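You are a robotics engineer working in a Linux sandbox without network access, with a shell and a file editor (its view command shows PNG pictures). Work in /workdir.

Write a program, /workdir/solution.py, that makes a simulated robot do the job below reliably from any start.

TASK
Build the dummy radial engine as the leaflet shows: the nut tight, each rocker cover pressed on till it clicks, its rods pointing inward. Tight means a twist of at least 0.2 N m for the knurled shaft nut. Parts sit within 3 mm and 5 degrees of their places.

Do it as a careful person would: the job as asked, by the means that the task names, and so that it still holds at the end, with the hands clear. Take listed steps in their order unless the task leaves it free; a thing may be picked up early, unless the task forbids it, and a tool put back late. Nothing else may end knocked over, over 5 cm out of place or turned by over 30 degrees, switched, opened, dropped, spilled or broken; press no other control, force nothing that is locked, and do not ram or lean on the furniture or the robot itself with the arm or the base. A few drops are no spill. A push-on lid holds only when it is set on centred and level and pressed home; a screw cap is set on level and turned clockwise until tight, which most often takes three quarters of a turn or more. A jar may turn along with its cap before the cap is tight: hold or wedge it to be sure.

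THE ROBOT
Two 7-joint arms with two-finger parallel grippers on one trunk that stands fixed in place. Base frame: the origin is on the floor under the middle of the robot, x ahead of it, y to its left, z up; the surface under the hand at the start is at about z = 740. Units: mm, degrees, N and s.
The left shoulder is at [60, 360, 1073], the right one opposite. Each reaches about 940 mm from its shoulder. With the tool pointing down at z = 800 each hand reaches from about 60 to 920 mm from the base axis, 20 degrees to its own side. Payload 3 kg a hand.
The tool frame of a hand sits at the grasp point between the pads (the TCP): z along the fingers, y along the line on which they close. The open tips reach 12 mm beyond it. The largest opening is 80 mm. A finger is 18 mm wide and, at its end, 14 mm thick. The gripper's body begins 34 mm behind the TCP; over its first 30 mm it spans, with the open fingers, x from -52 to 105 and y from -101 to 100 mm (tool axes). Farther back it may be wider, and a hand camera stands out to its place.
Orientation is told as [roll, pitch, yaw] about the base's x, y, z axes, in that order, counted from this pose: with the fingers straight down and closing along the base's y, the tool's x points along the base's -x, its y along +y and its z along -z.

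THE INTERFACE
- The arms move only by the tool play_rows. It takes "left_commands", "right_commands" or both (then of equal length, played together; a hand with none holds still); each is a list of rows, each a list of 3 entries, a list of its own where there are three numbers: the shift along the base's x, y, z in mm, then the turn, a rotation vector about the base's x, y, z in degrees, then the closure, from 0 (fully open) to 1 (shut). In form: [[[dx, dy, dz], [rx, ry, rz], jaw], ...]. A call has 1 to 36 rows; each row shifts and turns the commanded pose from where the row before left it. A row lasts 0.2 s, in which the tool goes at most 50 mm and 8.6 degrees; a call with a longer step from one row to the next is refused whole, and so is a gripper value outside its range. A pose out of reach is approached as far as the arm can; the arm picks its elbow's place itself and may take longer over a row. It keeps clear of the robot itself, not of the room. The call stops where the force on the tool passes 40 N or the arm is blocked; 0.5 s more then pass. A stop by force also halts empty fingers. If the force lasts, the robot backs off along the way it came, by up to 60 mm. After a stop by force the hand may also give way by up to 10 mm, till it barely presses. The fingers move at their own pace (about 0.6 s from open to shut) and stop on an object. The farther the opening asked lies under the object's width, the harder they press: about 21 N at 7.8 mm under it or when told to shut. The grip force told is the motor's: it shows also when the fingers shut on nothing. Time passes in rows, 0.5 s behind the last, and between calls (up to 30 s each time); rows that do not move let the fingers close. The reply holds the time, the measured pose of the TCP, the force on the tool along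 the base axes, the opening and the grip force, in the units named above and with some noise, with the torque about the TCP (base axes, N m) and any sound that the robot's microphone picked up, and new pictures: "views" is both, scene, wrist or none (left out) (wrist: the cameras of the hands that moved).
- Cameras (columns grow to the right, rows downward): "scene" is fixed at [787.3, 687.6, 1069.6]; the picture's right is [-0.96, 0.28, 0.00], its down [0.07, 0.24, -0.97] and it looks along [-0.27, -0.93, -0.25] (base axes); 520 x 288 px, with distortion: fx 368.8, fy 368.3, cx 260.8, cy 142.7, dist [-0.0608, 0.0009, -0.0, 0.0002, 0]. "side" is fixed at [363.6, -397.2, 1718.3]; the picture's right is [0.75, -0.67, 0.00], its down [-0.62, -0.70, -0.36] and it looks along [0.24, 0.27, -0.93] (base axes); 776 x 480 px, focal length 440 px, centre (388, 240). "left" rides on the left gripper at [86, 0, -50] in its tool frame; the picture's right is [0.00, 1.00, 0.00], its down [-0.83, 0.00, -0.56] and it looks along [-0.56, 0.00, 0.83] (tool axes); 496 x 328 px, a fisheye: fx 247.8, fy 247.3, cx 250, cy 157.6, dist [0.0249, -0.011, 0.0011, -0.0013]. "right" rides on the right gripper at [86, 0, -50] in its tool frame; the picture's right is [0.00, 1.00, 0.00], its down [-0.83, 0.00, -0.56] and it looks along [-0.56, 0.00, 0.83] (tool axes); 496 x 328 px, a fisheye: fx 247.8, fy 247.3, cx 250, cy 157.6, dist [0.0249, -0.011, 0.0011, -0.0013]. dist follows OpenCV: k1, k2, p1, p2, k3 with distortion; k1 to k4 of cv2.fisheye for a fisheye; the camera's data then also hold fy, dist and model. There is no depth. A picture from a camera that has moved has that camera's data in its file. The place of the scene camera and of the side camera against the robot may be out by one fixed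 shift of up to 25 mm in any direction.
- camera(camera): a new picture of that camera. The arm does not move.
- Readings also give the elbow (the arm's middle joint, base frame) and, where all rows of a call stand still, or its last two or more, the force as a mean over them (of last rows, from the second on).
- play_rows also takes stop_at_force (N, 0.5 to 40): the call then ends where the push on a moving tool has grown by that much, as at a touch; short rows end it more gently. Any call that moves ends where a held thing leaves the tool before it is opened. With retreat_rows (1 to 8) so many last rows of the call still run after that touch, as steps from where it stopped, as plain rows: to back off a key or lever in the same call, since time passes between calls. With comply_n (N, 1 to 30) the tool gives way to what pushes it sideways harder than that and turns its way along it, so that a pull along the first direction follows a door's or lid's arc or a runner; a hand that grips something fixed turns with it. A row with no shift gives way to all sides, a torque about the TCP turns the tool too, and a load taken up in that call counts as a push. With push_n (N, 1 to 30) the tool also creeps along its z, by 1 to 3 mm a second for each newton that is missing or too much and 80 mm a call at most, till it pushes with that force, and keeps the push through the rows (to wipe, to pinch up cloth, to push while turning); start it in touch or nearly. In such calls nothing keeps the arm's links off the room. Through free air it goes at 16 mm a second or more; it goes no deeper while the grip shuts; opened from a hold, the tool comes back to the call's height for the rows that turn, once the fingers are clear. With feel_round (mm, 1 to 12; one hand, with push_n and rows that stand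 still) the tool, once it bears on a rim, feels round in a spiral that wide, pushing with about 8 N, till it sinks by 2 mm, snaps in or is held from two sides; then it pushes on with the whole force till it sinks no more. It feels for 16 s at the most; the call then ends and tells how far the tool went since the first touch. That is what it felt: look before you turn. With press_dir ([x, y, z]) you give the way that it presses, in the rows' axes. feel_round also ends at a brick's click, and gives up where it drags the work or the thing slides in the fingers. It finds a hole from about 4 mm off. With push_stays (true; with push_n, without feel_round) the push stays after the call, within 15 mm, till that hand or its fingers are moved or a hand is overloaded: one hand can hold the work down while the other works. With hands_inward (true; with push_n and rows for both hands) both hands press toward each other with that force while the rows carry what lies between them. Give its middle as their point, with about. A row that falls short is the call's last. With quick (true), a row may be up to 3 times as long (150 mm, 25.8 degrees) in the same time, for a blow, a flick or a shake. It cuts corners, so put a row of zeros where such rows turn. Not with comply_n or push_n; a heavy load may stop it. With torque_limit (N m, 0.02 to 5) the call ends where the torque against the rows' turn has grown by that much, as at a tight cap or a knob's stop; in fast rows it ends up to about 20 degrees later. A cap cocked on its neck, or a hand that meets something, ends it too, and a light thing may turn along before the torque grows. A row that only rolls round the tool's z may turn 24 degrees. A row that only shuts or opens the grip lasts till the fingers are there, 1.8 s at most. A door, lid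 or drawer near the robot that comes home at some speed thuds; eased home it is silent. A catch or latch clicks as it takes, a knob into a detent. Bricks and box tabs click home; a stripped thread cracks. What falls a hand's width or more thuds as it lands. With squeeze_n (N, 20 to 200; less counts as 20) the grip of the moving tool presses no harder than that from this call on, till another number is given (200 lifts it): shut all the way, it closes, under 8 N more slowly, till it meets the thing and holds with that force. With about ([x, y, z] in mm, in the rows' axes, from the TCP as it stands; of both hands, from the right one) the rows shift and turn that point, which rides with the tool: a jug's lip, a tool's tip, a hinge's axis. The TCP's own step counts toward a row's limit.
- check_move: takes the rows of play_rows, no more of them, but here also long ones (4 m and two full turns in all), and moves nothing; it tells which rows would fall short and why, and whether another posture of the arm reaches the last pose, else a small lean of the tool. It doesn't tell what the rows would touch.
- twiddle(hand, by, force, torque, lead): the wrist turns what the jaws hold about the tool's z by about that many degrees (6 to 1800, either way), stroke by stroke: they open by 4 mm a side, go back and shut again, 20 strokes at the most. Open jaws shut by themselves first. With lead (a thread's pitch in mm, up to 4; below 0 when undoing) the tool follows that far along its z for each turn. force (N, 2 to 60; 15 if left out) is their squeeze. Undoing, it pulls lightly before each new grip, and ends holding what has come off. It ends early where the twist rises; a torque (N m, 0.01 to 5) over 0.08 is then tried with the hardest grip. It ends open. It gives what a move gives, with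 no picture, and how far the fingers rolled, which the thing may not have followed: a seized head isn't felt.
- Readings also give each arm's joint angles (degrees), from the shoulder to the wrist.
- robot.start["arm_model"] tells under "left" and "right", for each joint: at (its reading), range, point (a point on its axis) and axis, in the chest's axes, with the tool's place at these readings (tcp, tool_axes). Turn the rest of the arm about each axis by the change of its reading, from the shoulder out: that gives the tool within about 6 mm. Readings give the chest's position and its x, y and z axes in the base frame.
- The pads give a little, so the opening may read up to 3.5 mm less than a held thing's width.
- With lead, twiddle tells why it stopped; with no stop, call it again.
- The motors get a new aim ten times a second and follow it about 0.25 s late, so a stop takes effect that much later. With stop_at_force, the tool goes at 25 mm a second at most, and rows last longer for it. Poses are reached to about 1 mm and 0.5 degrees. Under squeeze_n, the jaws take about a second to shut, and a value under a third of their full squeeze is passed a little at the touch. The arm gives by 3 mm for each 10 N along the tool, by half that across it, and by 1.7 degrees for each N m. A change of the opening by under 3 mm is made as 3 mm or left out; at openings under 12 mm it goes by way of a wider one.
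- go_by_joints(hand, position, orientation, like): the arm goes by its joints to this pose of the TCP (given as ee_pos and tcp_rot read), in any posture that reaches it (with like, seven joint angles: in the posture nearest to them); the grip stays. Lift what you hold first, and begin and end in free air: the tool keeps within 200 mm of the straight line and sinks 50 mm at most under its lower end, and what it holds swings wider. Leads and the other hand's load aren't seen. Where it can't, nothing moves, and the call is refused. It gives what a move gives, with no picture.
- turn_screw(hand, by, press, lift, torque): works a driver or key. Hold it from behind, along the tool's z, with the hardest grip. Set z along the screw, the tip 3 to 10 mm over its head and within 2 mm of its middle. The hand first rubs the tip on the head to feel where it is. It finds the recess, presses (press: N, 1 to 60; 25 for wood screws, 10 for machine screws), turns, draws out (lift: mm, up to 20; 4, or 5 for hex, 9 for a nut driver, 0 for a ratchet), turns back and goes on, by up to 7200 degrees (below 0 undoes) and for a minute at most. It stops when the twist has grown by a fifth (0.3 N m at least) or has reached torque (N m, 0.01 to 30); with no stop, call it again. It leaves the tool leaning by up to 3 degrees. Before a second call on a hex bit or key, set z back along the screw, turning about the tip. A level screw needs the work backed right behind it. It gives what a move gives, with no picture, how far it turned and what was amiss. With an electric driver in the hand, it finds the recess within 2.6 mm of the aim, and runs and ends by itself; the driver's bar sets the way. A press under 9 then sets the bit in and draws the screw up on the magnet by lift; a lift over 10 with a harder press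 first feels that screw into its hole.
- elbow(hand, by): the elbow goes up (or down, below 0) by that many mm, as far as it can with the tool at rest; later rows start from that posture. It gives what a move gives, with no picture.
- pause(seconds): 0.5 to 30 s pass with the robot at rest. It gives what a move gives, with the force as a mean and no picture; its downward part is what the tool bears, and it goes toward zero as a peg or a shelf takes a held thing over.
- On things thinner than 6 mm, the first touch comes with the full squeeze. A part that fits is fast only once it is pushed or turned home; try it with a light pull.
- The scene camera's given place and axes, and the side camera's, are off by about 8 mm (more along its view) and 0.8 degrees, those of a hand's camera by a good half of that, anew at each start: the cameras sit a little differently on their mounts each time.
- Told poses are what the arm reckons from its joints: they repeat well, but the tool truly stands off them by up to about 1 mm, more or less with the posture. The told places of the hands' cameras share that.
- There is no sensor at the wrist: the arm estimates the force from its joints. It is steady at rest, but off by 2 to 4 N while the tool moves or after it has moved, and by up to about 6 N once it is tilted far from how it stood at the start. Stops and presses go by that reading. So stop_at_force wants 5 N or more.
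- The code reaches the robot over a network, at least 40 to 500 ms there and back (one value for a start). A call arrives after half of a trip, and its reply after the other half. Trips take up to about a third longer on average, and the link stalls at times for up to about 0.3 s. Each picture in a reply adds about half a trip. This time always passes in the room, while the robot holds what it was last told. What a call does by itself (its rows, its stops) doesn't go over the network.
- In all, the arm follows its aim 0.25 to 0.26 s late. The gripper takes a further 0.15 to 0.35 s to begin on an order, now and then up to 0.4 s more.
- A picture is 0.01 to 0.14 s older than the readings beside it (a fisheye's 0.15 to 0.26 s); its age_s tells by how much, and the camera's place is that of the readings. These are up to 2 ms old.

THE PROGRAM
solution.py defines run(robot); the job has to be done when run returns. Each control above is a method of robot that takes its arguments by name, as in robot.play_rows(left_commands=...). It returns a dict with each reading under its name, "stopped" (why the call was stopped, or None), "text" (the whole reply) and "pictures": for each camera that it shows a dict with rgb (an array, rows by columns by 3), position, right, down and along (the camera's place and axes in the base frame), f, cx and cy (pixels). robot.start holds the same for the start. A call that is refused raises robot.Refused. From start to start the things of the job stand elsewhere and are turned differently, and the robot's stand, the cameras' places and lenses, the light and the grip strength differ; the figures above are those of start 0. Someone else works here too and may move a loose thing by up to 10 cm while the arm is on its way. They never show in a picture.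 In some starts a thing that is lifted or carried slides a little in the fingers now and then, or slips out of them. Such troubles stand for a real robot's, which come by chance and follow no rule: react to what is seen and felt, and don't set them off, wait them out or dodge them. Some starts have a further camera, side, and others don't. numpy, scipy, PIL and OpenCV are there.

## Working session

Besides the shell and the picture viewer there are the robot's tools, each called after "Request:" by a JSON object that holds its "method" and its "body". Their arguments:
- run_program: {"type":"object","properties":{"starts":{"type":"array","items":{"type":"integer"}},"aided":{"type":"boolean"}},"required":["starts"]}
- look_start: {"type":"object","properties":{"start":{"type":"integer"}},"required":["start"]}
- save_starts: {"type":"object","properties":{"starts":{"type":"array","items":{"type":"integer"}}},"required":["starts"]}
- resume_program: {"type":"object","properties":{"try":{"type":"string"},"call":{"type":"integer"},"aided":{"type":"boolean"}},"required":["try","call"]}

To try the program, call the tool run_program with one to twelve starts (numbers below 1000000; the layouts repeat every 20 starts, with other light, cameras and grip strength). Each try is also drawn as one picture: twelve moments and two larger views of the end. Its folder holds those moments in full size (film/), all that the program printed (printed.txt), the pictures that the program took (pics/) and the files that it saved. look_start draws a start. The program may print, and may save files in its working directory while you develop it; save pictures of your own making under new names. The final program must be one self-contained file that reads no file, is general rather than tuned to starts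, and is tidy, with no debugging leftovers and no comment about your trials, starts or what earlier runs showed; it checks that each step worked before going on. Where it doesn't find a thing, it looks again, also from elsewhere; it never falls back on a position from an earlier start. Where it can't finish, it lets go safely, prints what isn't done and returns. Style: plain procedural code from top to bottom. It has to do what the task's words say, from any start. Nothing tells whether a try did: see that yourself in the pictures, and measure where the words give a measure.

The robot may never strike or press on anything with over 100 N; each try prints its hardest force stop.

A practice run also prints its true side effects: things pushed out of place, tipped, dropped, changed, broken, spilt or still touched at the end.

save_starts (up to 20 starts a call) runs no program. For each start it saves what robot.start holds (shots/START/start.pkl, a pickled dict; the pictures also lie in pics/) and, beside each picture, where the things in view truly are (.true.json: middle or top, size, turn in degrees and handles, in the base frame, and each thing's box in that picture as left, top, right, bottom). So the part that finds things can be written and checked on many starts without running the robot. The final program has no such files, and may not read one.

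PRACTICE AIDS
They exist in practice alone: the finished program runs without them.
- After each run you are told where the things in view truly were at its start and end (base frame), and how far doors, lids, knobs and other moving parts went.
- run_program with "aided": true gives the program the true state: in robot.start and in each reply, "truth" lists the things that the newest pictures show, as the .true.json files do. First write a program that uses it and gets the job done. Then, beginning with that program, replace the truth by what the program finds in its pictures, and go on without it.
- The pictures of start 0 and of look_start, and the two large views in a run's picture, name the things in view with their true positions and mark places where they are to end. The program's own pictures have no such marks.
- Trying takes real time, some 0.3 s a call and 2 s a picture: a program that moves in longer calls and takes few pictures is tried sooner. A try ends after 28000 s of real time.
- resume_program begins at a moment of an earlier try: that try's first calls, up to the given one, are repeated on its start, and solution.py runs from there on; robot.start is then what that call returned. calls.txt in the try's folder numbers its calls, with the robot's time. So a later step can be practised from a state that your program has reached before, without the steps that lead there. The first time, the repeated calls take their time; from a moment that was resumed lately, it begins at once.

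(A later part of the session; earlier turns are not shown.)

```bash
cd /workdir && grep -n "left the tool" runs/*/log.txt runs/*/printed.txt 2>/dev/null | cut -c1-260 | head; sed -n 1,140p runs/019_start19/log.txt | cut -c1-200
```

```text
runs/019_start19/log.txt:374:#264 568.7 rJ [506.5, 39.3, 918.8] [-0.2, 0.0, 135.5] op 0.0 26.8 F [1.8, -0.6, 0.7] T 0.05  STOP stopped (right hand): the held thing left the tool; the commanded pose is now the measured one heard: thud [42, 20, 0, 116, 0, 44, -9
MOUNTED 0
#1 1.8 rJ [329.9, -340.0, 1140.0] [0.0, 0.0, 0.0] op 79.9 0.1 F [2.9, 1.2, 0.8] T -0.02   [4, -54, 0, 153, 0, 81, 4]
#2 3.8 lJ [430.0, 249.7, 1019.9] [0.2, 14.8, 0.1] op 79.9 0.1 F [-2.4, -1.5, -0.1] T -0.2   [14, -16, 1, 142, 4, 69, 13]
#3 5.5 l4 [430.1, 249.6, 1019.7] [0.2, 15.0, 0.1] op 79.9 0.1 F [-2.3, -1.6, -0.4] T -0.15 PIC 
#4 7.8 lJ [329.9, 339.5, 1140.3] [0.2, 0.1, 0.2] op 79.9 0.0 F [-1.7, -1.1, -1.3] T -0.06   [4, -54, 0, 153, 0, 81, 4]
#5 9.9 rJ [430.2, -249.5, 1019.6] [-0.1, 15.2, -0.2] op 79.9 0.0 F [2.3, 0.7, 1.3] T -0.02   [14, -16, 1, 142, 4, 69, 13]
#6 11.5 r4 [430.0, -250.0, 1019.8] [0.0, 15.1, -0.2] op 79.9 0.1 F [3.0, 0.2, 2.2] T -0.16 PIC 
#7 14.0 rJ [329.9, -340.3, 1139.9] [0.0, -0.1, 0.2] op 79.9 0.1 F [1.1, 0.1, -1.4] T -0.02   [4, -55, 0, 153, 0, 81, 4]
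#8 16.6 lJ [453.8, 231.1, 923.0] [0.1, 20.2, -0.1] op 79.9 0.1 F [-1.1, 1.4, -1.1] T 0.04   [14, 1, 2, 139, 6, 60, 12]
#9 18.2 l4 [453.8, 231.4, 923.3] [0.0, 20.1, -0.1] op 79.9 0.1 F [-1.3, 1.5, -1.2] T 0.04 PIC 
#10 20.5 lJ [667.9, 231.3, 938.5] [0.1, 8.3, -0.2] op 79.9 0.0 F [-1.7, -0.7, -0.6] T 0.01   [11, 25, 0, 102, 2, 61, 10]
#11 22.2 l4 [668.2, 231.0, 938.5] [0.1, 8.2, -0.2] op 79.9 0.0 F [-1.9, 0.1, -0.2] T -0.01 PIC 
#12 23.8 lJ [667.8, 50.1, 938.1] [0.2, 8.2, -0.1] op 79.9 0.1 F [-0.4, -0.1, -1.6] T 0.14   [26, 35, 0, 86, 4, 66, 24]
#13 25.5 l4 [668.5, 51.0, 938.4] [0.0, 8.1, -0.1] op 79.9 0.0 F [-1.0, 0.8, -1.5] T 0.16 PIC 
#14 27.8 lJ [453.3, 51.0, 923.2] [-0.1, 19.9, -0.1] op 79.9 0.0 F [-1.4, -1.0, -1.3] T -0.2   [32, 12, 3, 124, 12, 61, 27]
#15 29.5 l4 [453.8, 51.0, 923.4] [-0.1, 20.0, -0.1] op 79.9 0.0 F [-1.6, -0.8, -1.0] T -0.19 PIC 
#16 32.7 lJ [329.6, 340.1, 1140.3] [-0.2, 0.0, 0.1] op 79.9 0.0 F [-1.5, 0.4, -0.8] T -0.17   [4, -54, 0, 153, 0, 81, 4]
#17 35.2 rJ [453.8, -329.3, 923.5] [0.0, 20.2, 0.0] op 79.9 0.0 F [2.1, 1.3, 0.5] T 0.25   [4, -1, 0, 142, 2, 60, 3]
#18 36.8 r4 [453.6, -329.2, 923.6] [0.0, 20.1, 0.0] op 79.9 0.0 F [2.0, 1.4, 0.7] T 0.25 PIC 
#19 39.1 rJ [668.2, -329.5, 938.7] [0.1, 8.1, 0.0] op 79.9 0.0 F [1.0, 1.4, 2.1] T 0.26   [3, 23, -1, 106, 1, 59, 2]
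#20 40.8 r4 [668.0, -329.5, 938.3] [0.1, 7.9, 0.0] op 79.9 0.0 F [1.0, 0.1, 0.9] T 0.13 PIC 
#21 42.4 rJ [668.8, -168.1, 938.7] [-0.1, 7.9, 0.0] op 79.9 0.1 F [0.7, 0.6, 1.5] T -0.02   [17, 28, 0, 98, 3, 62, 16]
#22 44.1 r4 [668.1, -168.9, 938.7] [0.1, 7.9, 0.0] op 79.9 0.1 F [0.2, 1.2, 1.5] T 0.03 PIC 
#23 46.3 rJ [453.3, -168.8, 923.2] [0.0, 20.1, 0.1] op 79.9 0.0 F [1.6, 0.8, 2.0] T 0.12   [19, 4, 4, 135, 9, 60, 18]
#24 47.9 r4 [453.7, -168.8, 923.3] [0.0, 20.1, 0.1] op 79.9 0.1 F [1.8, 0.3, 2.2] T 0.14 PIC 
ROOM [ 330. -452.  686.  296.] -536.0 759.56 168.0 660
ENGINE [557.96 -87.32] -96 0.8326993151192603
#25 51.8 rJ [330.0, -340.0, 1140.3] [-0.1, -0.1, -0.2] op 79.9 0.0 F [0.9, 1.7, -1.8] T 0.14   [4, -54, 0, 153, 0, 81, 4]
#26 55.0 lJ [547.7, -17.7, 914.7] [0.2, -0.1, 0.1] op 79.9 0.1 F [-2.5, 0.9, -1.0] T -0.09   [36, 23, 1, 112, -1, 45, 39]
#27 56.6 l4 [547.6, -17.6, 905.4] [0.2, -0.1, 0.1] op 79.9 0.0 F [-1.2, -0.6, -0.3] T -0.09 PIC 
   fit engine q 0.85 [ 1.56 -0.47  4.89  0.27 -0.23 -0.01] at [557.31 -88.81 744.89] -96.5
#28 58.2 l2 [547.6, -17.7, 915.1] [0.2, -0.2, 0.1] op 79.9 0.1 F [-0.8, 0.8, -1.4] T -0.08  
#29 60.1 lJ [577.8, -157.5, 914.7] [0.3, -0.1, 0.1] op 79.9 0.2 F [-2.0, -0.3, -1.0] T 0.04   [45, 42, 1, 79, -1, 59, 46]
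#30 62.0 l5 [578.1, -157.5, 865.3] [0.2, -0.1, 0.1] op 79.9 0.0 F [-0.5, 0.2, -1.2] T 0.05 PIC 
   fit engine q 0.83 [ 1.62 -1.39  4.47  0.1  -0.22 -0.02] at [556.4  -88.77 744.47] -96.5
#31 63.8 l3 [577.4, -157.2, 914.8] [0.2, -0.1, 0.1] op 79.9 0.0 F [-1.5, -0.5, -1.0] T 0.14  
#32 67.0 lJ [617.5, -97.5, 915.0] [0.0, 0.0, -90.1] op 79.9 0.1 F [-1.4, 0.0, -1.2] T -0.04   [38, 40, 2, 83, -2, 57, -50]
#33 68.7 l4 [617.8, -97.5, 894.9] [0.0, 0.0, -90.0] op 79.9 0.1 F [-2.8, 0.2, -0.9] T -0.04 PIC 
   fit engine q 0.85 [-2.81 -2.29  4.49 -0.03 -0.18  0.01] at [556.   -84.27 744.49] -96.5
#34 70.3 l2 [618.1, -97.3, 914.6] [0.0, 0.0, -90.0] op 79.9 0.1 F [-1.4, -0.6, -1.7] T -0.06  
#35 71.9 lJ [507.8, -117.2, 915.1] [0.1, 0.0, -90.0] op 79.9 0.1 F [-0.9, 0.6, -1.6] T 0.04   [45, 28, 2, 103, -1, 49, -42]
#36 73.7 l5 [508.0, -117.2, 865.2] [0.0, 0.0, -90.0] op 79.9 0.1 F [-0.6, -0.7, -1.0] T 0.11 PIC 
   fit engine q 0.85 [-3.49 -2.35  4.58  0.01 -0.12  0.01] at [556.02 -83.58 744.58] -96.5
#37 75.4 l3 [508.0, -116.9, 914.7] [0.0, 0.0, -90.0] op 79.9 0.1 F [-1.5, 0.0, -1.0] T -0.09  
#38 78.8 lJ [538.0, -27.0, 915.2] [0.0, -0.1, -179.9] op 79.9 0.1 F [-2.3, 0.1, -2.0] T -0.13   [38, 22, 0, 112, 0, 45, -141]
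#39 80.6 l5 [537.9, -27.1, 865.1] [0.0, -0.1, -179.8] op 79.9 0.0 F [-1.0, 0.9, -0.6] T 0.01 PIC 
   fit engine q 0.82 [-4.72  2.84  4.66  0.14  0.02  0.05] at [561.31 -82.95 744.66] -96.4
#40 82.3 l3 [538.0, -27.3, 914.7] [0.0, -0.1, -179.8] op 79.9 0.0 F [-1.0, -0.5, -1.4] T 0.0  
#41 84.1 lJ [567.6, -147.1, 914.7] [-0.1, -0.1, 179.7] op 79.9 0.0 F [-1.4, -0.7, -1.9] T 0.08   [42, 39, 4, 84, -3, 57, -134]
#42 85.8 l4 [567.6, -147.7, 905.0] [0.1, -0.1, 179.7] op 79.9 0.1 F [-1.5, 0.8, -1.0] T -0.01 PIC 
   fit engine q 0.86 [-4.48  2.5   4.61  0.08  0.13  0.04] at [560.95 -83.14 744.61] -96.4
MOUNT [ 2.94 -0.72  5.05  0.04 -0.09  0.27] [558.94 -85.91] -96.8 misfit 0.35
#43 87.4 l2 [567.9, -147.2, 915.1] [0.1, -0.1, 179.8] op 79.9 0.0 F [-1.0, -1.1, -1.7] T -0.21  
#44 91.7 lJ [329.7, 340.3, 1139.9] [-0.3, -0.1, 0.0] op 79.9 0.1 F [-1.0, 0.6, -0.9] T 0.03   [3, -55, 0, 153, 1, 81, 4]
#45 94.9 rJ [548.5, -15.6, 914.8] [-0.2, 0.0, -0.2] op 79.9 0.0 F [0.6, -1.9, 1.6] T 0.08   [34, 20, 2, 116, -1, 44, 36]
#46 96.5 r4 [549.0, -15.9, 904.7] [-0.1, -0.1, -0.2] op 79.9 0.0 F [1.9, 0.7, 0.8] T 0.03 PIC 
   fit engine q 0.87 [-1.28 -2.88 -4.71  0.4  -0.07 -0.32] at [556.23 -84.3  735.29] -97.1
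#47 98.0 r2 [548.7, -16.2, 914.9] [-0.1, 0.0, -0.2] op 79.9 0.1 F [1.6, 0.7, -0.4] T 0.06  
#48 99.5 rJ [579.2, -155.9, 915.1] [0.0, -0.1, -0.2] op 79.9 0.0 F [2.0, 1.4, 0.5] T 0.04   [24, 14, -2, 125, 1, 41, 21]
#49 101.4 r5 [579.1, -155.8, 865.5] [-0.1, -0.1, -0.2] op 79.9 0.0 F [0.4, 1.5, 0.9] T 0.02 PIC 
   fit engine q 0.83 [-1.84 -2.76 -4.78  0.37 -0.02 -0.18] at [556.42 -83.76 735.22] -96.9
#50 103.1 r3 [579.1, -155.8, 915.0] [-0.1, -0.1, -0.2] op 79.9 0.1 F [1.5, -0.6, -0.6] T -0.09  
#51 105.9 rJ [498.7, -76.1, 914.7] [-0.2, 0.1, 90.2] op 79.9 0.1 F [2.0, 1.1, 0.0] T 0.17   [32, 9, 1, 133, 0, 38, -57]
#52 107.7 r4 [499.0, -75.8, 894.9] [-0.2, 0.1, 90.1] op 79.9 0.0 F [0.6, 0.3, 0.5] T 0.18 PIC 
   fit engine q 0.86 [ 1.93 -4.03 -4.85  0.06  0.22 -0.26] at [554.71 -87.35 735.15] -97.0
#53 109.2 r2 [498.5, -76.0, 914.5] [-0.2, 0.1, 90.1] op 79.9 0.2 F [2.0, -0.7, 0.2] T 0.0  
#54 110.9 rJ [609.6, -56.2, 914.3] [0.0, 0.1, 90.1] op 79.9 0.0 F [0.2, 0.9, 0.5] T 0.1   [28, 24, 0, 109, 0, 46, -61]
#55 112.7 r5 [609.2, -56.3, 865.4] [-0.2, 0.1, 90.1] op 79.9 0.1 F [0.1, -0.2, 0.9] T 0.19 PIC 
   fit engine q 0.82 [ 1.77 -4.22 -5.12  0.02  0.29 -0.13] at [554.55 -87.17 734.88] -96.9
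#56 114.4 r3 [608.8, -56.1, 915.1] [-0.2, 0.1, 90.1] op 79.9 0.2 F [1.6, 0.1, 0.8] T -0.06  
#57 117.4 rJ [538.9, -26.3, 914.6] [0.0, 0.3, 179.8] op 79.9 0.1 F [0.7, -0.5, -0.1] T 0.16   [33, 18, 2, 120, -1, 42, -144]
#58 119.3 r5 [539.3, -25.8, 864.9] [0.2, 0.0, -179.8] op 79.9 0.0 F [1.7, 0.9, 1.1] T 0.23 PIC 
   fit engine q 0.84 [ 3.28 -0.64 -5.09 -0.19 -0.01 -0.15] at [557.92 -89.09 734.91] -96.9
#59 121.0 r3 [539.1, -25.9, 915.5] [0.2, 0.0, -179.8] op 79.9 0.1 F [0.8, 0.2, 0.7] T -0.16  
#60 122.5 rJ [569.3, -146.4, 915.6] [0.2, 0.0, -179.8] op 79.9 0.0 F [2.2, 1.1, 2.2] T 0.02   [23, 13, 0, 126, 0, 40, -157]
#61 124.1 r4 [569.0, -145.6, 904.9] [0.2, 0.0, -179.8] op 79.9 0.1 F [2.0, -0.6, 1.8] T 0.2 PIC 
   fit engine q 0.87 [ 2.92 -0.31 -4.85 -0.23  0.07 -0.28] at [558.29 -88.78 735.15] -97.0
MOUNT [-3.17  4.45 -3.21  0.27  0.21 -0.14] [557.2  -86.42] -96.8 misfit 0.40
PARTS [('roc', 379, -283, 9, 1.0), ('gea', 621, 267, 0, 0.99), ('roc', 417, -216, -38, 0.99), ('roc', 430, -341, 7, 0.99), ('ign', 374, -94, 0, 0.99), ('roc', 619, -363, 9, 0.98), ('roc', 405, -417, -
PLAN cylinder right hold 0 from [396.22  27.13 740.  ] 4 seat 3
#62 130.6 r2 [569.0, -145.8, 914.3] [0.2, 0.0, -179.8] op 79.9 0.1 F [1.5, 1.0, -0.7] T 0.05  
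#63 133.0 rJ [420.6, 25.1, 914.7] [-0.1, -0.2, -176.0] op 79.9 0.1 F [2.0, 1.4, 0.7] T 0.15   [44, 10, 3, 132, 0, 39, -137]
#64 135.8 r6 [375.0, 25.6, 830.5] [-0.1, -0.2, -176.1] op 42.0 0.1 F [1.0, 0.9, 0.1] T 0.18 PIC 
   fit cylinder q 0.72 [-0.03  0.51  0.    0.    0.    0.17] at [396.16  27.64 740.  ] 4.2
#65 137.1 r1 [375.3, 25.7, 801.2] [-0.1, -0.2, -176.1] op 42.0 0.1 F [0.4, 0.6, 0.5] T 0.25  
#66 139.8 r2 [375.5, 26.4, 755.8] [-0.1, -0.2, -176.1] op 42.0 0.1 F [1.2, 1.1, 1.2] T 0.21  
#67 141.7 r2 [375.5, 26.4, 755.9] [-0.1, -0.2, -176.0] op 27.6 34.8 F [1.6, 1.8, 1.9] T 0.18  
#68 143.7 r6 [419.8, 26.2, 916.1] [-0.1, -0.3, -176.0] op 27.6 34.7 F [1.7, 0.7, -0.6] T -0.19  
#69 146.2 rJ [592.4, -30.8, 915.1] [0.2, 0.0, -122.7] op 27.6 34.9 F [1.2, 0.6, -0.6] T -0.08   [8, 26, 26, 110, -16, 47, -196]
#70 148.1 r5 [592.7, -30.9, 865.2] [0.1, 0.0, -122.7] op 27.6 35.4 F [0.6, -0.7, -1.3] T 0.07 PIC 
   fit cylinder q 0.79 [ 0.03 -0.11 -0.27  0.03 -1.78  0.12] at [604.18 -13.28 848.93] 57.4
   fit engine q 0.88 [-0.07 -0.01 -0.08  0.04 -0.   -0.02] at [557.19 -86.35 739.92] -96.8
#71 149.3 r1 [592.4, -29.9, 864.8] [0.1, -1.6, -122.7] op 27.6 34.5 F [1.2, -0.7, -0.2] T 0.1  
#72 150.8 r3 [592.7, -29.7, 791.2] [0.0, -1.8, -122.6] op 27.6 35.0 F [2.2, 1.4, 1.8] T 0.2  
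#73 152.8 r6 [593.0, -30.1, 776.7] [0.0, -1.7, -122.6] op 27.6 35.0 F [1.0, 0.3, 2.9] T 0.26  
ENTER cylinder True height -0.2 err [0.25 0.08 0.  ]
#74 154.5 r2 [593.1, -30.5, 775.3] [0.0, -1.7, -122.7] op 41.5 0.1 F [1.5, 0.4, 1.3] T 0.21  
#75 156.3 r5 [592.6, -30.2, 820.2] [0.0, -1.7, -122.7] op 41.5 0.0 F [0.9, -0.3, 0.6] T -0.09 PIC 
   fit cylinder q 0.70 [ 0.1  -0.01 -0.92  0.33 -1.56 -0.46] at [603.97 -12.89 759.08] 57.1
MOUNTED 1
PLAN cylinder right hold 0 from [537.31 133.12 740.  ] 7 seat 2
#76 158.5 r4 [593.0, -30.3, 914.8] [0.0, -1.6, -122.6] op 41.5 0.1 F [2.2, 0.4, 0.5] T 0.01  
#77 160.9 rJ [516.2, 131.1, 914.6] [0.2, -0.2, -173.5] op 41.5 0.2 F [1.5, 0.4, 0.1] T 0.12   [45, 31, 2, 98, -2, 51, -138]
#78 162.9 r6 [516.3, 130.7, 831.2] [0.0, 0.0, -173.4] op 41.5 0.0 F [0.9, 0.5, -0.8] T -0.14 PIC 
   fit cylinder q 0.77 [-0.17  0.54  0.    0.    0.    0.2 ] at [537.08 133.64 740.  ] 6.9
#79 164.5 r1 [516.3, 131.0, 801.5] [0.0, 0.0, -173.4] op 41.5 0.0 F [1.7, -0.5, 1.9] T -0.15  
#80 167.1 r2 [516.6, 130.9, 756.2] [0.0, -0.1, -173.0] op 41.5 0.1 F [0.6, 0.1, 0.9] T 0.28  
#81 169.2 r2 [516.5, 130.9, 756.2] [0.0, -0.1, -173.0] op 27.6 34.7 F [0.7, 0.1, 1.0] T 0.28  
#82 171.3 r6 [516.0, 130.5, 913.9] [0.1, -0.2, -173.0] op 27.6 35.0 F [0.1, -0.5, -1.0] T 0.08  
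#83 173.6 rJ [622.0, -78.6, 915.5] [0.0, -0.2, -174.0] op 27.6 35.2 F [1.2, 0.2, -0.7] T -0.04   [26, 24, 1, 109, 0, 47, -159]
#84 176.2 r5 [622.8, -79.8, 865.1] [0.0, -0.2, -174.0] op 27.6 35.2 F [1.4, 1.1, -0.2] T 0.06 PIC 
   fit cylinder q 0.77 [ 0.63 -0.17 -0.22  0.11 -1.85  0.2 ] at [644.28 -77.72 848.8 ] 6.2
   fit engine q 0.81 [ 0.5   0.47 -0.23 -0.08  0.06 -0.15] at [557.6  -86.9  739.77] -96.9
#85 177.6 r1 [622.8, -79.7, 865.1] [0.0, -1.7, -174.0] op 27.6 35.3 F [2.2, 1.4, -1.0] T 0.15  
#86 179.2 r3 [623.4, -79.9, 790.8] [0.0, -1.6, -174.0] op 27.6 34.8 F [0.5, 1.3, 0.8] T 0.13  
#87 181.2 r6 [623.7, -79.5, 777.1] [0.1, -1.8, -174.3] op 27.6 35.3 F [1.4, 1.8, 2.2] T 0.31  
ENTER cylinder True height 0.2 err [ 0.55  0.32 -0.04]
#88 182.9 r2 [623.6, -79.5, 775.9] [0.1, -1.8, -174.3] op 41.5 0.1 F [1.1, 0.6, 1.0] T 0.24  
#89 184.7 r5 [623.2, -79.2, 820.9] [0.1, -1.8, -174.3] op 41.5 0.1 F [1.0, -0.3, 0.4] T -0.14 PIC 
   fit cylinder q 0.72 [-0.05  0.33  0.32 -0.25  0.02 -0.21] at [644.07 -77.59 760.32] 5.7
MOUNTED 2
PLAN cylinder right hold 0 from [489.95  62.02 740.  ] -19 seat 1
#90 187.2 r4 [623.2, -79.4, 914.8] [0.1, -1.8, -174.3] op 41.5 0.0 F [0.7, 0.9, 1.3] T 0.2  
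#91 189.3 rJ [470.3, 69.1, 914.6] [0.0, 0.0, 161.3] op 41.5 0.1 F [3.1, -0.8, 0.3] T 0.0   [45, 19, 1, 117, -1, 43, -114]
#92 191.4 r6 [470.2, 68.7, 831.3] [0.0, 0.0, 161.4] op 41.5 0.0 F [0.7, 0.9, 1.5] T 0.06 PIC 
   fit cylinder q 0.71 [-0.78 -0.92  0.    0.    0.    0.66] at [488.92  61.4  740.  ] -18.2
#93 192.9 r1 [469.3, 68.2, 801.7] [-0.1, 0.0, 161.9] op 41.5 0.1 F [2.6, 1.4, 0.1] T 0.08  
#94 195.5 r2 [469.0, 68.3, 756.5] [0.0, 0.0, 161.9] op 41.5 0.1 F [1.8, 1.5, 0.4] T 0.36  
#95 197.2 r2 [468.9, 68.3, 756.5] [0.0, 0.0, 161.9] op 27.6 34.9 F [2.9, 0.5, -0.1] T 0.13  
#96 199.4 r6 [468.8, 67.8, 915.5] [0.0, 0.0, 161.9] op 27.6 34.8 F [1.0, -1.0, -1.3] T -0.06  
#97 201.9 rJ [603.9, -133.1, 915.4] [0.0, 0.1, 134.6] op 27.6 35.0 F [2.3, -0.6, 0.7] T 0.08   [23, 18, 0, 118, 0, 43, -112]
#98 204.5 r5 [603.7, -134.0, 865.3] [0.0, 0.0, 134.6] op 27.6 34.8 F [-0.8, -1.1, -0.7] T -0.01 PIC 
   fit cylinder q 0.73 [ 0.94 -0.67  0.24 -0.07 -1.65 -0.01] at [ 618.63 -150.09  849.54] -45.4
   fit engine q 0.76 [-0.04 -0.37 -0.01 -0.07  0.09 -0.05] at [557.24 -86.81 739.99] -97.0
#99 206.0 r1 [603.1, -133.0, 865.3] [-0.2, -1.8, 134.6] op 27.6 34.9 F [2.1, 0.6, -0.8] T 0.09  
#100 207.6 r3 [603.9, -133.3, 789.9] [-0.2, -1.8, 134.5] op 27.6 35.1 F [2.1, 0.3, -0.7] T 0.02  
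#101 209.6 r6 [603.8, -133.1, 776.2] [-0.2, -1.7, 134.5] op 27.6 34.4 F [1.7, -0.2, 3.5] T 0.18  
ENTER cylinder True height -0.2 err [0.18 0.05 0.02]
#102 211.1 r2 [603.6, -133.2, 775.3] [-0.2, -1.6, 134.5] op 41.5 0.2 F [1.5, 1.1, 0.4] T 0.11  
#103 212.9 r5 [603.8, -132.9, 820.4] [-0.2, -1.6, 134.5] op 41.5 0.0 F [2.8, 1.5, 0.6] T -0.09 PIC 
```

```bash
cd /workdir && sed -n 355,385p runs/019_start19/log.txt | cut -c1-220; echo; for s in 0 5 3 19; do echo start $s; grep -n "SAY" runs/019_start$s/log.txt | cut -c1-160 | head -12; done; ls runs/019_start19/film runs/019_start19/pics | head -30
```

```text
   fit cylinder q 0.65 [ 0.49  0.57 -0.19  0.3  -1.78  0.44] at [470.9  -44.9  848.78] 151.4
   fit engine q 0.73 [ 0.19 -0.01  0.08 -0.07 -0.15 -0.45] at [547.86 -86.77 740.08] -106.5
#252 541.6 r1 [490.5, -53.8, 865.0] [0.5, -1.9, -29.6] op 27.6 34.6 F [0.3, 1.5, 0.8] T 0.3  
#253 543.0 r3 [490.8, -53.9, 791.5] [0.5, -1.9, -29.6] op 27.6 34.5 F [0.3, 1.9, 1.3] T 0.01  
#254 545.1 r6 [490.5, -54.2, 776.8] [0.4, -1.8, -29.6] op 27.6 34.6 F [-2.0, 0.2, 2.4] T 0.22  
ENTER cylinder True height -0.1 err [-0.01 -0.1   0.18]
#255 546.7 r2 [490.5, -54.1, 775.6] [0.4, -1.8, -29.6] op 41.5 0.2 F [-0.4, 0.7, 1.7] T 0.2  
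#256 548.5 r5 [490.4, -54.0, 820.8] [0.4, -1.8, -29.6] op 41.5 0.1 F [1.3, 0.3, -0.8] T 0.09 PIC 
   fit cylinder q 0.69 [ 0.28 -0.07  0.22  0.37  0.36 -0.19] at [471.85 -43.9  760.22] 150.5
MOUNTED 4
PLAN cylinder right hold 0 from [425.56 200.59 740.  ] 8 seat 0
#257 550.8 r4 [490.6, -54.1, 915.6] [0.5, -1.8, -29.6] op 41.5 0.1 F [2.3, -1.6, 1.1] T -0.02  
#258 556.5 rJ [420.0, 197.4, 914.6] [0.0, 0.0, -172.1] op 41.5 0.1 F [0.7, 0.4, 0.6] T -0.07   [56, 30, 2, 100, -1, 50, -130]
#259 558.6 r6 [404.6, 197.6, 831.0] [-0.1, 0.0, -172.2] op 41.5 0.1 F [0.8, 1.0, 2.0] T 0.11 PIC 
   fit cylinder q 0.71 [-0.81 -0.33  0.    0.    0.   -0.28] at [424.8  200.16 740.  ] 7.5
#260 560.3 r1 [403.4, 197.5, 801.1] [-0.1, 0.0, -172.2] op 41.5 0.1 F [0.1, 0.8, -0.2] T -0.07  
#261 562.9 r2 [404.1, 197.2, 756.0] [-0.1, 0.1, -172.2] op 41.5 0.0 F [-0.4, 0.8, 1.7] T 0.25  
#262 564.6 r2 [404.1, 197.1, 755.9] [-0.1, 0.0, -172.7] op 27.6 35.1 F [1.3, 0.4, 1.5] T 0.17  
#263 566.7 r6 [420.6, 197.0, 914.6] [0.0, 0.0, -172.8] op 27.6 34.9 F [0.1, 1.2, -0.9] T 0.22  
#264 568.7 rJ [506.5, 39.3, 918.8] [-0.2, 0.0, 135.5] op 0.0 26.8 F [1.8, -0.6, 0.7] T 0.05  STOP stopped (right hand): the held thing left the tool; the commanded pose is now the measured one heard: thud [42, 20, 0, 116
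#265 569.8 r1 [504.3, 44.3, 918.7] [-0.2, 0.0, 136.1] op 0.0 26.7 F [1.3, -0.2, 0.7] T -0.02  
SAY Looking again: the cylinder slipped out of the fingers
#266 573.1 rJ [329.9, -340.6, 1139.8] [-0.2, -0.1, -0.1] op 0.0 26.9 F [1.5, 1.7, 0.7] T 0.03   [4, -55, 0, 153, 0, 81, 4]
#267 575.7 lJ [454.0, 232.2, 923.5] [0.2, 20.0, -0.2] op 79.9 0.0 F [-1.3, -0.7, -0.5] T -0.1   [14, 1, 2, 139, 6, 60, 12]
#268 577.4 l4 [453.8, 232.4, 923.7] [0.2, 19.9, -0.2] op 79.9 0.0 F [-1.3, -0.6, -0.4] T -0.09 PIC 
#269 579.7 lJ [668.6, 231.9, 938.3] [0.1, 8.1, 0.0] op 79.9 0.1 F [-1.9, 0.5, -1.6] T 0.13   [11, 25, 0, 102, 2, 60, 11]
#270 581.3 l4 [668.4, 231.8, 938.7] [0.1, 8.0, 0.0] op 79.9 0.0 F [-2.2, 0.9, -1.7] T 0.12 PIC 
#271 583.0 lJ [668.4, 51.7, 938.7] [0.3, 8.0, 0.0] op 79.9 0.1 F [-0.4, -0.5, -1.8] T -0.09   [26, 35, 0, 86, 3, 66, 24]
#272 584.7 l4 [668.5, 51.8, 938.8] [0.1, 8.0, 0.0] op 79.9 0.0 F [-0.5, -0.2, -1.7] T -0.01 PIC 
#273 587.0 lJ [453.2, 51.8, 924.2] [-0.1, 19.7, -0.1] op 79.9 0.1 F [-1.0, 0.0, -1.4] T -0.03   [32, 12, 3, 124, 12, 61, 27]
#274 588.7 l4 [453.7, 51.7, 924.1] [-0.1, 19.8, -0.1] op 79.9 0.0 F [-0.7, -0.2, -1.7] T -0.03 PIC 

start 0
423:SAY Looking again: the engine is not where it was
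628:SAY [] 18
start 5
173:SAY Looking again: the fingers did not close well on a cylinder
585:SAY [] 18
start 3
177:SAY Looking again: the right arm found no way: it found no way there; nothing moved
304:SAY Looking again: the cylinder does not lie well in the fingers
335:SAY Looking again: a cylinder is not where it was
420:SAY Looking again: the engine is not where it was
628:SAY Looking again: the right arm found no way: it found no way there; nothing moved
846:SAY Looking again: a cylinder is not where it was
908:SAY Looking again: a cylinder is not where it was
975:SAY Looking again: the fingers did not close well on a cylinder
1001:SAY Looking again: a cylinder is not where it was
1027:SAY Looking again: a cylinder is not where it was
1091:SAY Looking again: a cylinder is not where it was
1117:SAY Looking again: a cylinder is not where it was
start 19
376:SAY Looking again: the cylinder slipped out of the fingers
1282:SAY Traceback (most recent call last):
runs/019_start19/film:
00_0s.png
01_46s.png
02_92s.png
03_176s.png
04_277s.png
05_434s.png
06_637s.png
07_787s.png
08_975s.png
09_1266s.png
10_1561s.png
11_1839s.png

runs/019_start19/pics:
000_left.json
000_left.png
000_right.json
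000_right.png
000_scene.json
000_scene.png
000_side.json
000_side.png
003_left.json
003_left.png
007_right.json
007_right.png
012_left.json
012_left.png
014_left.json
```

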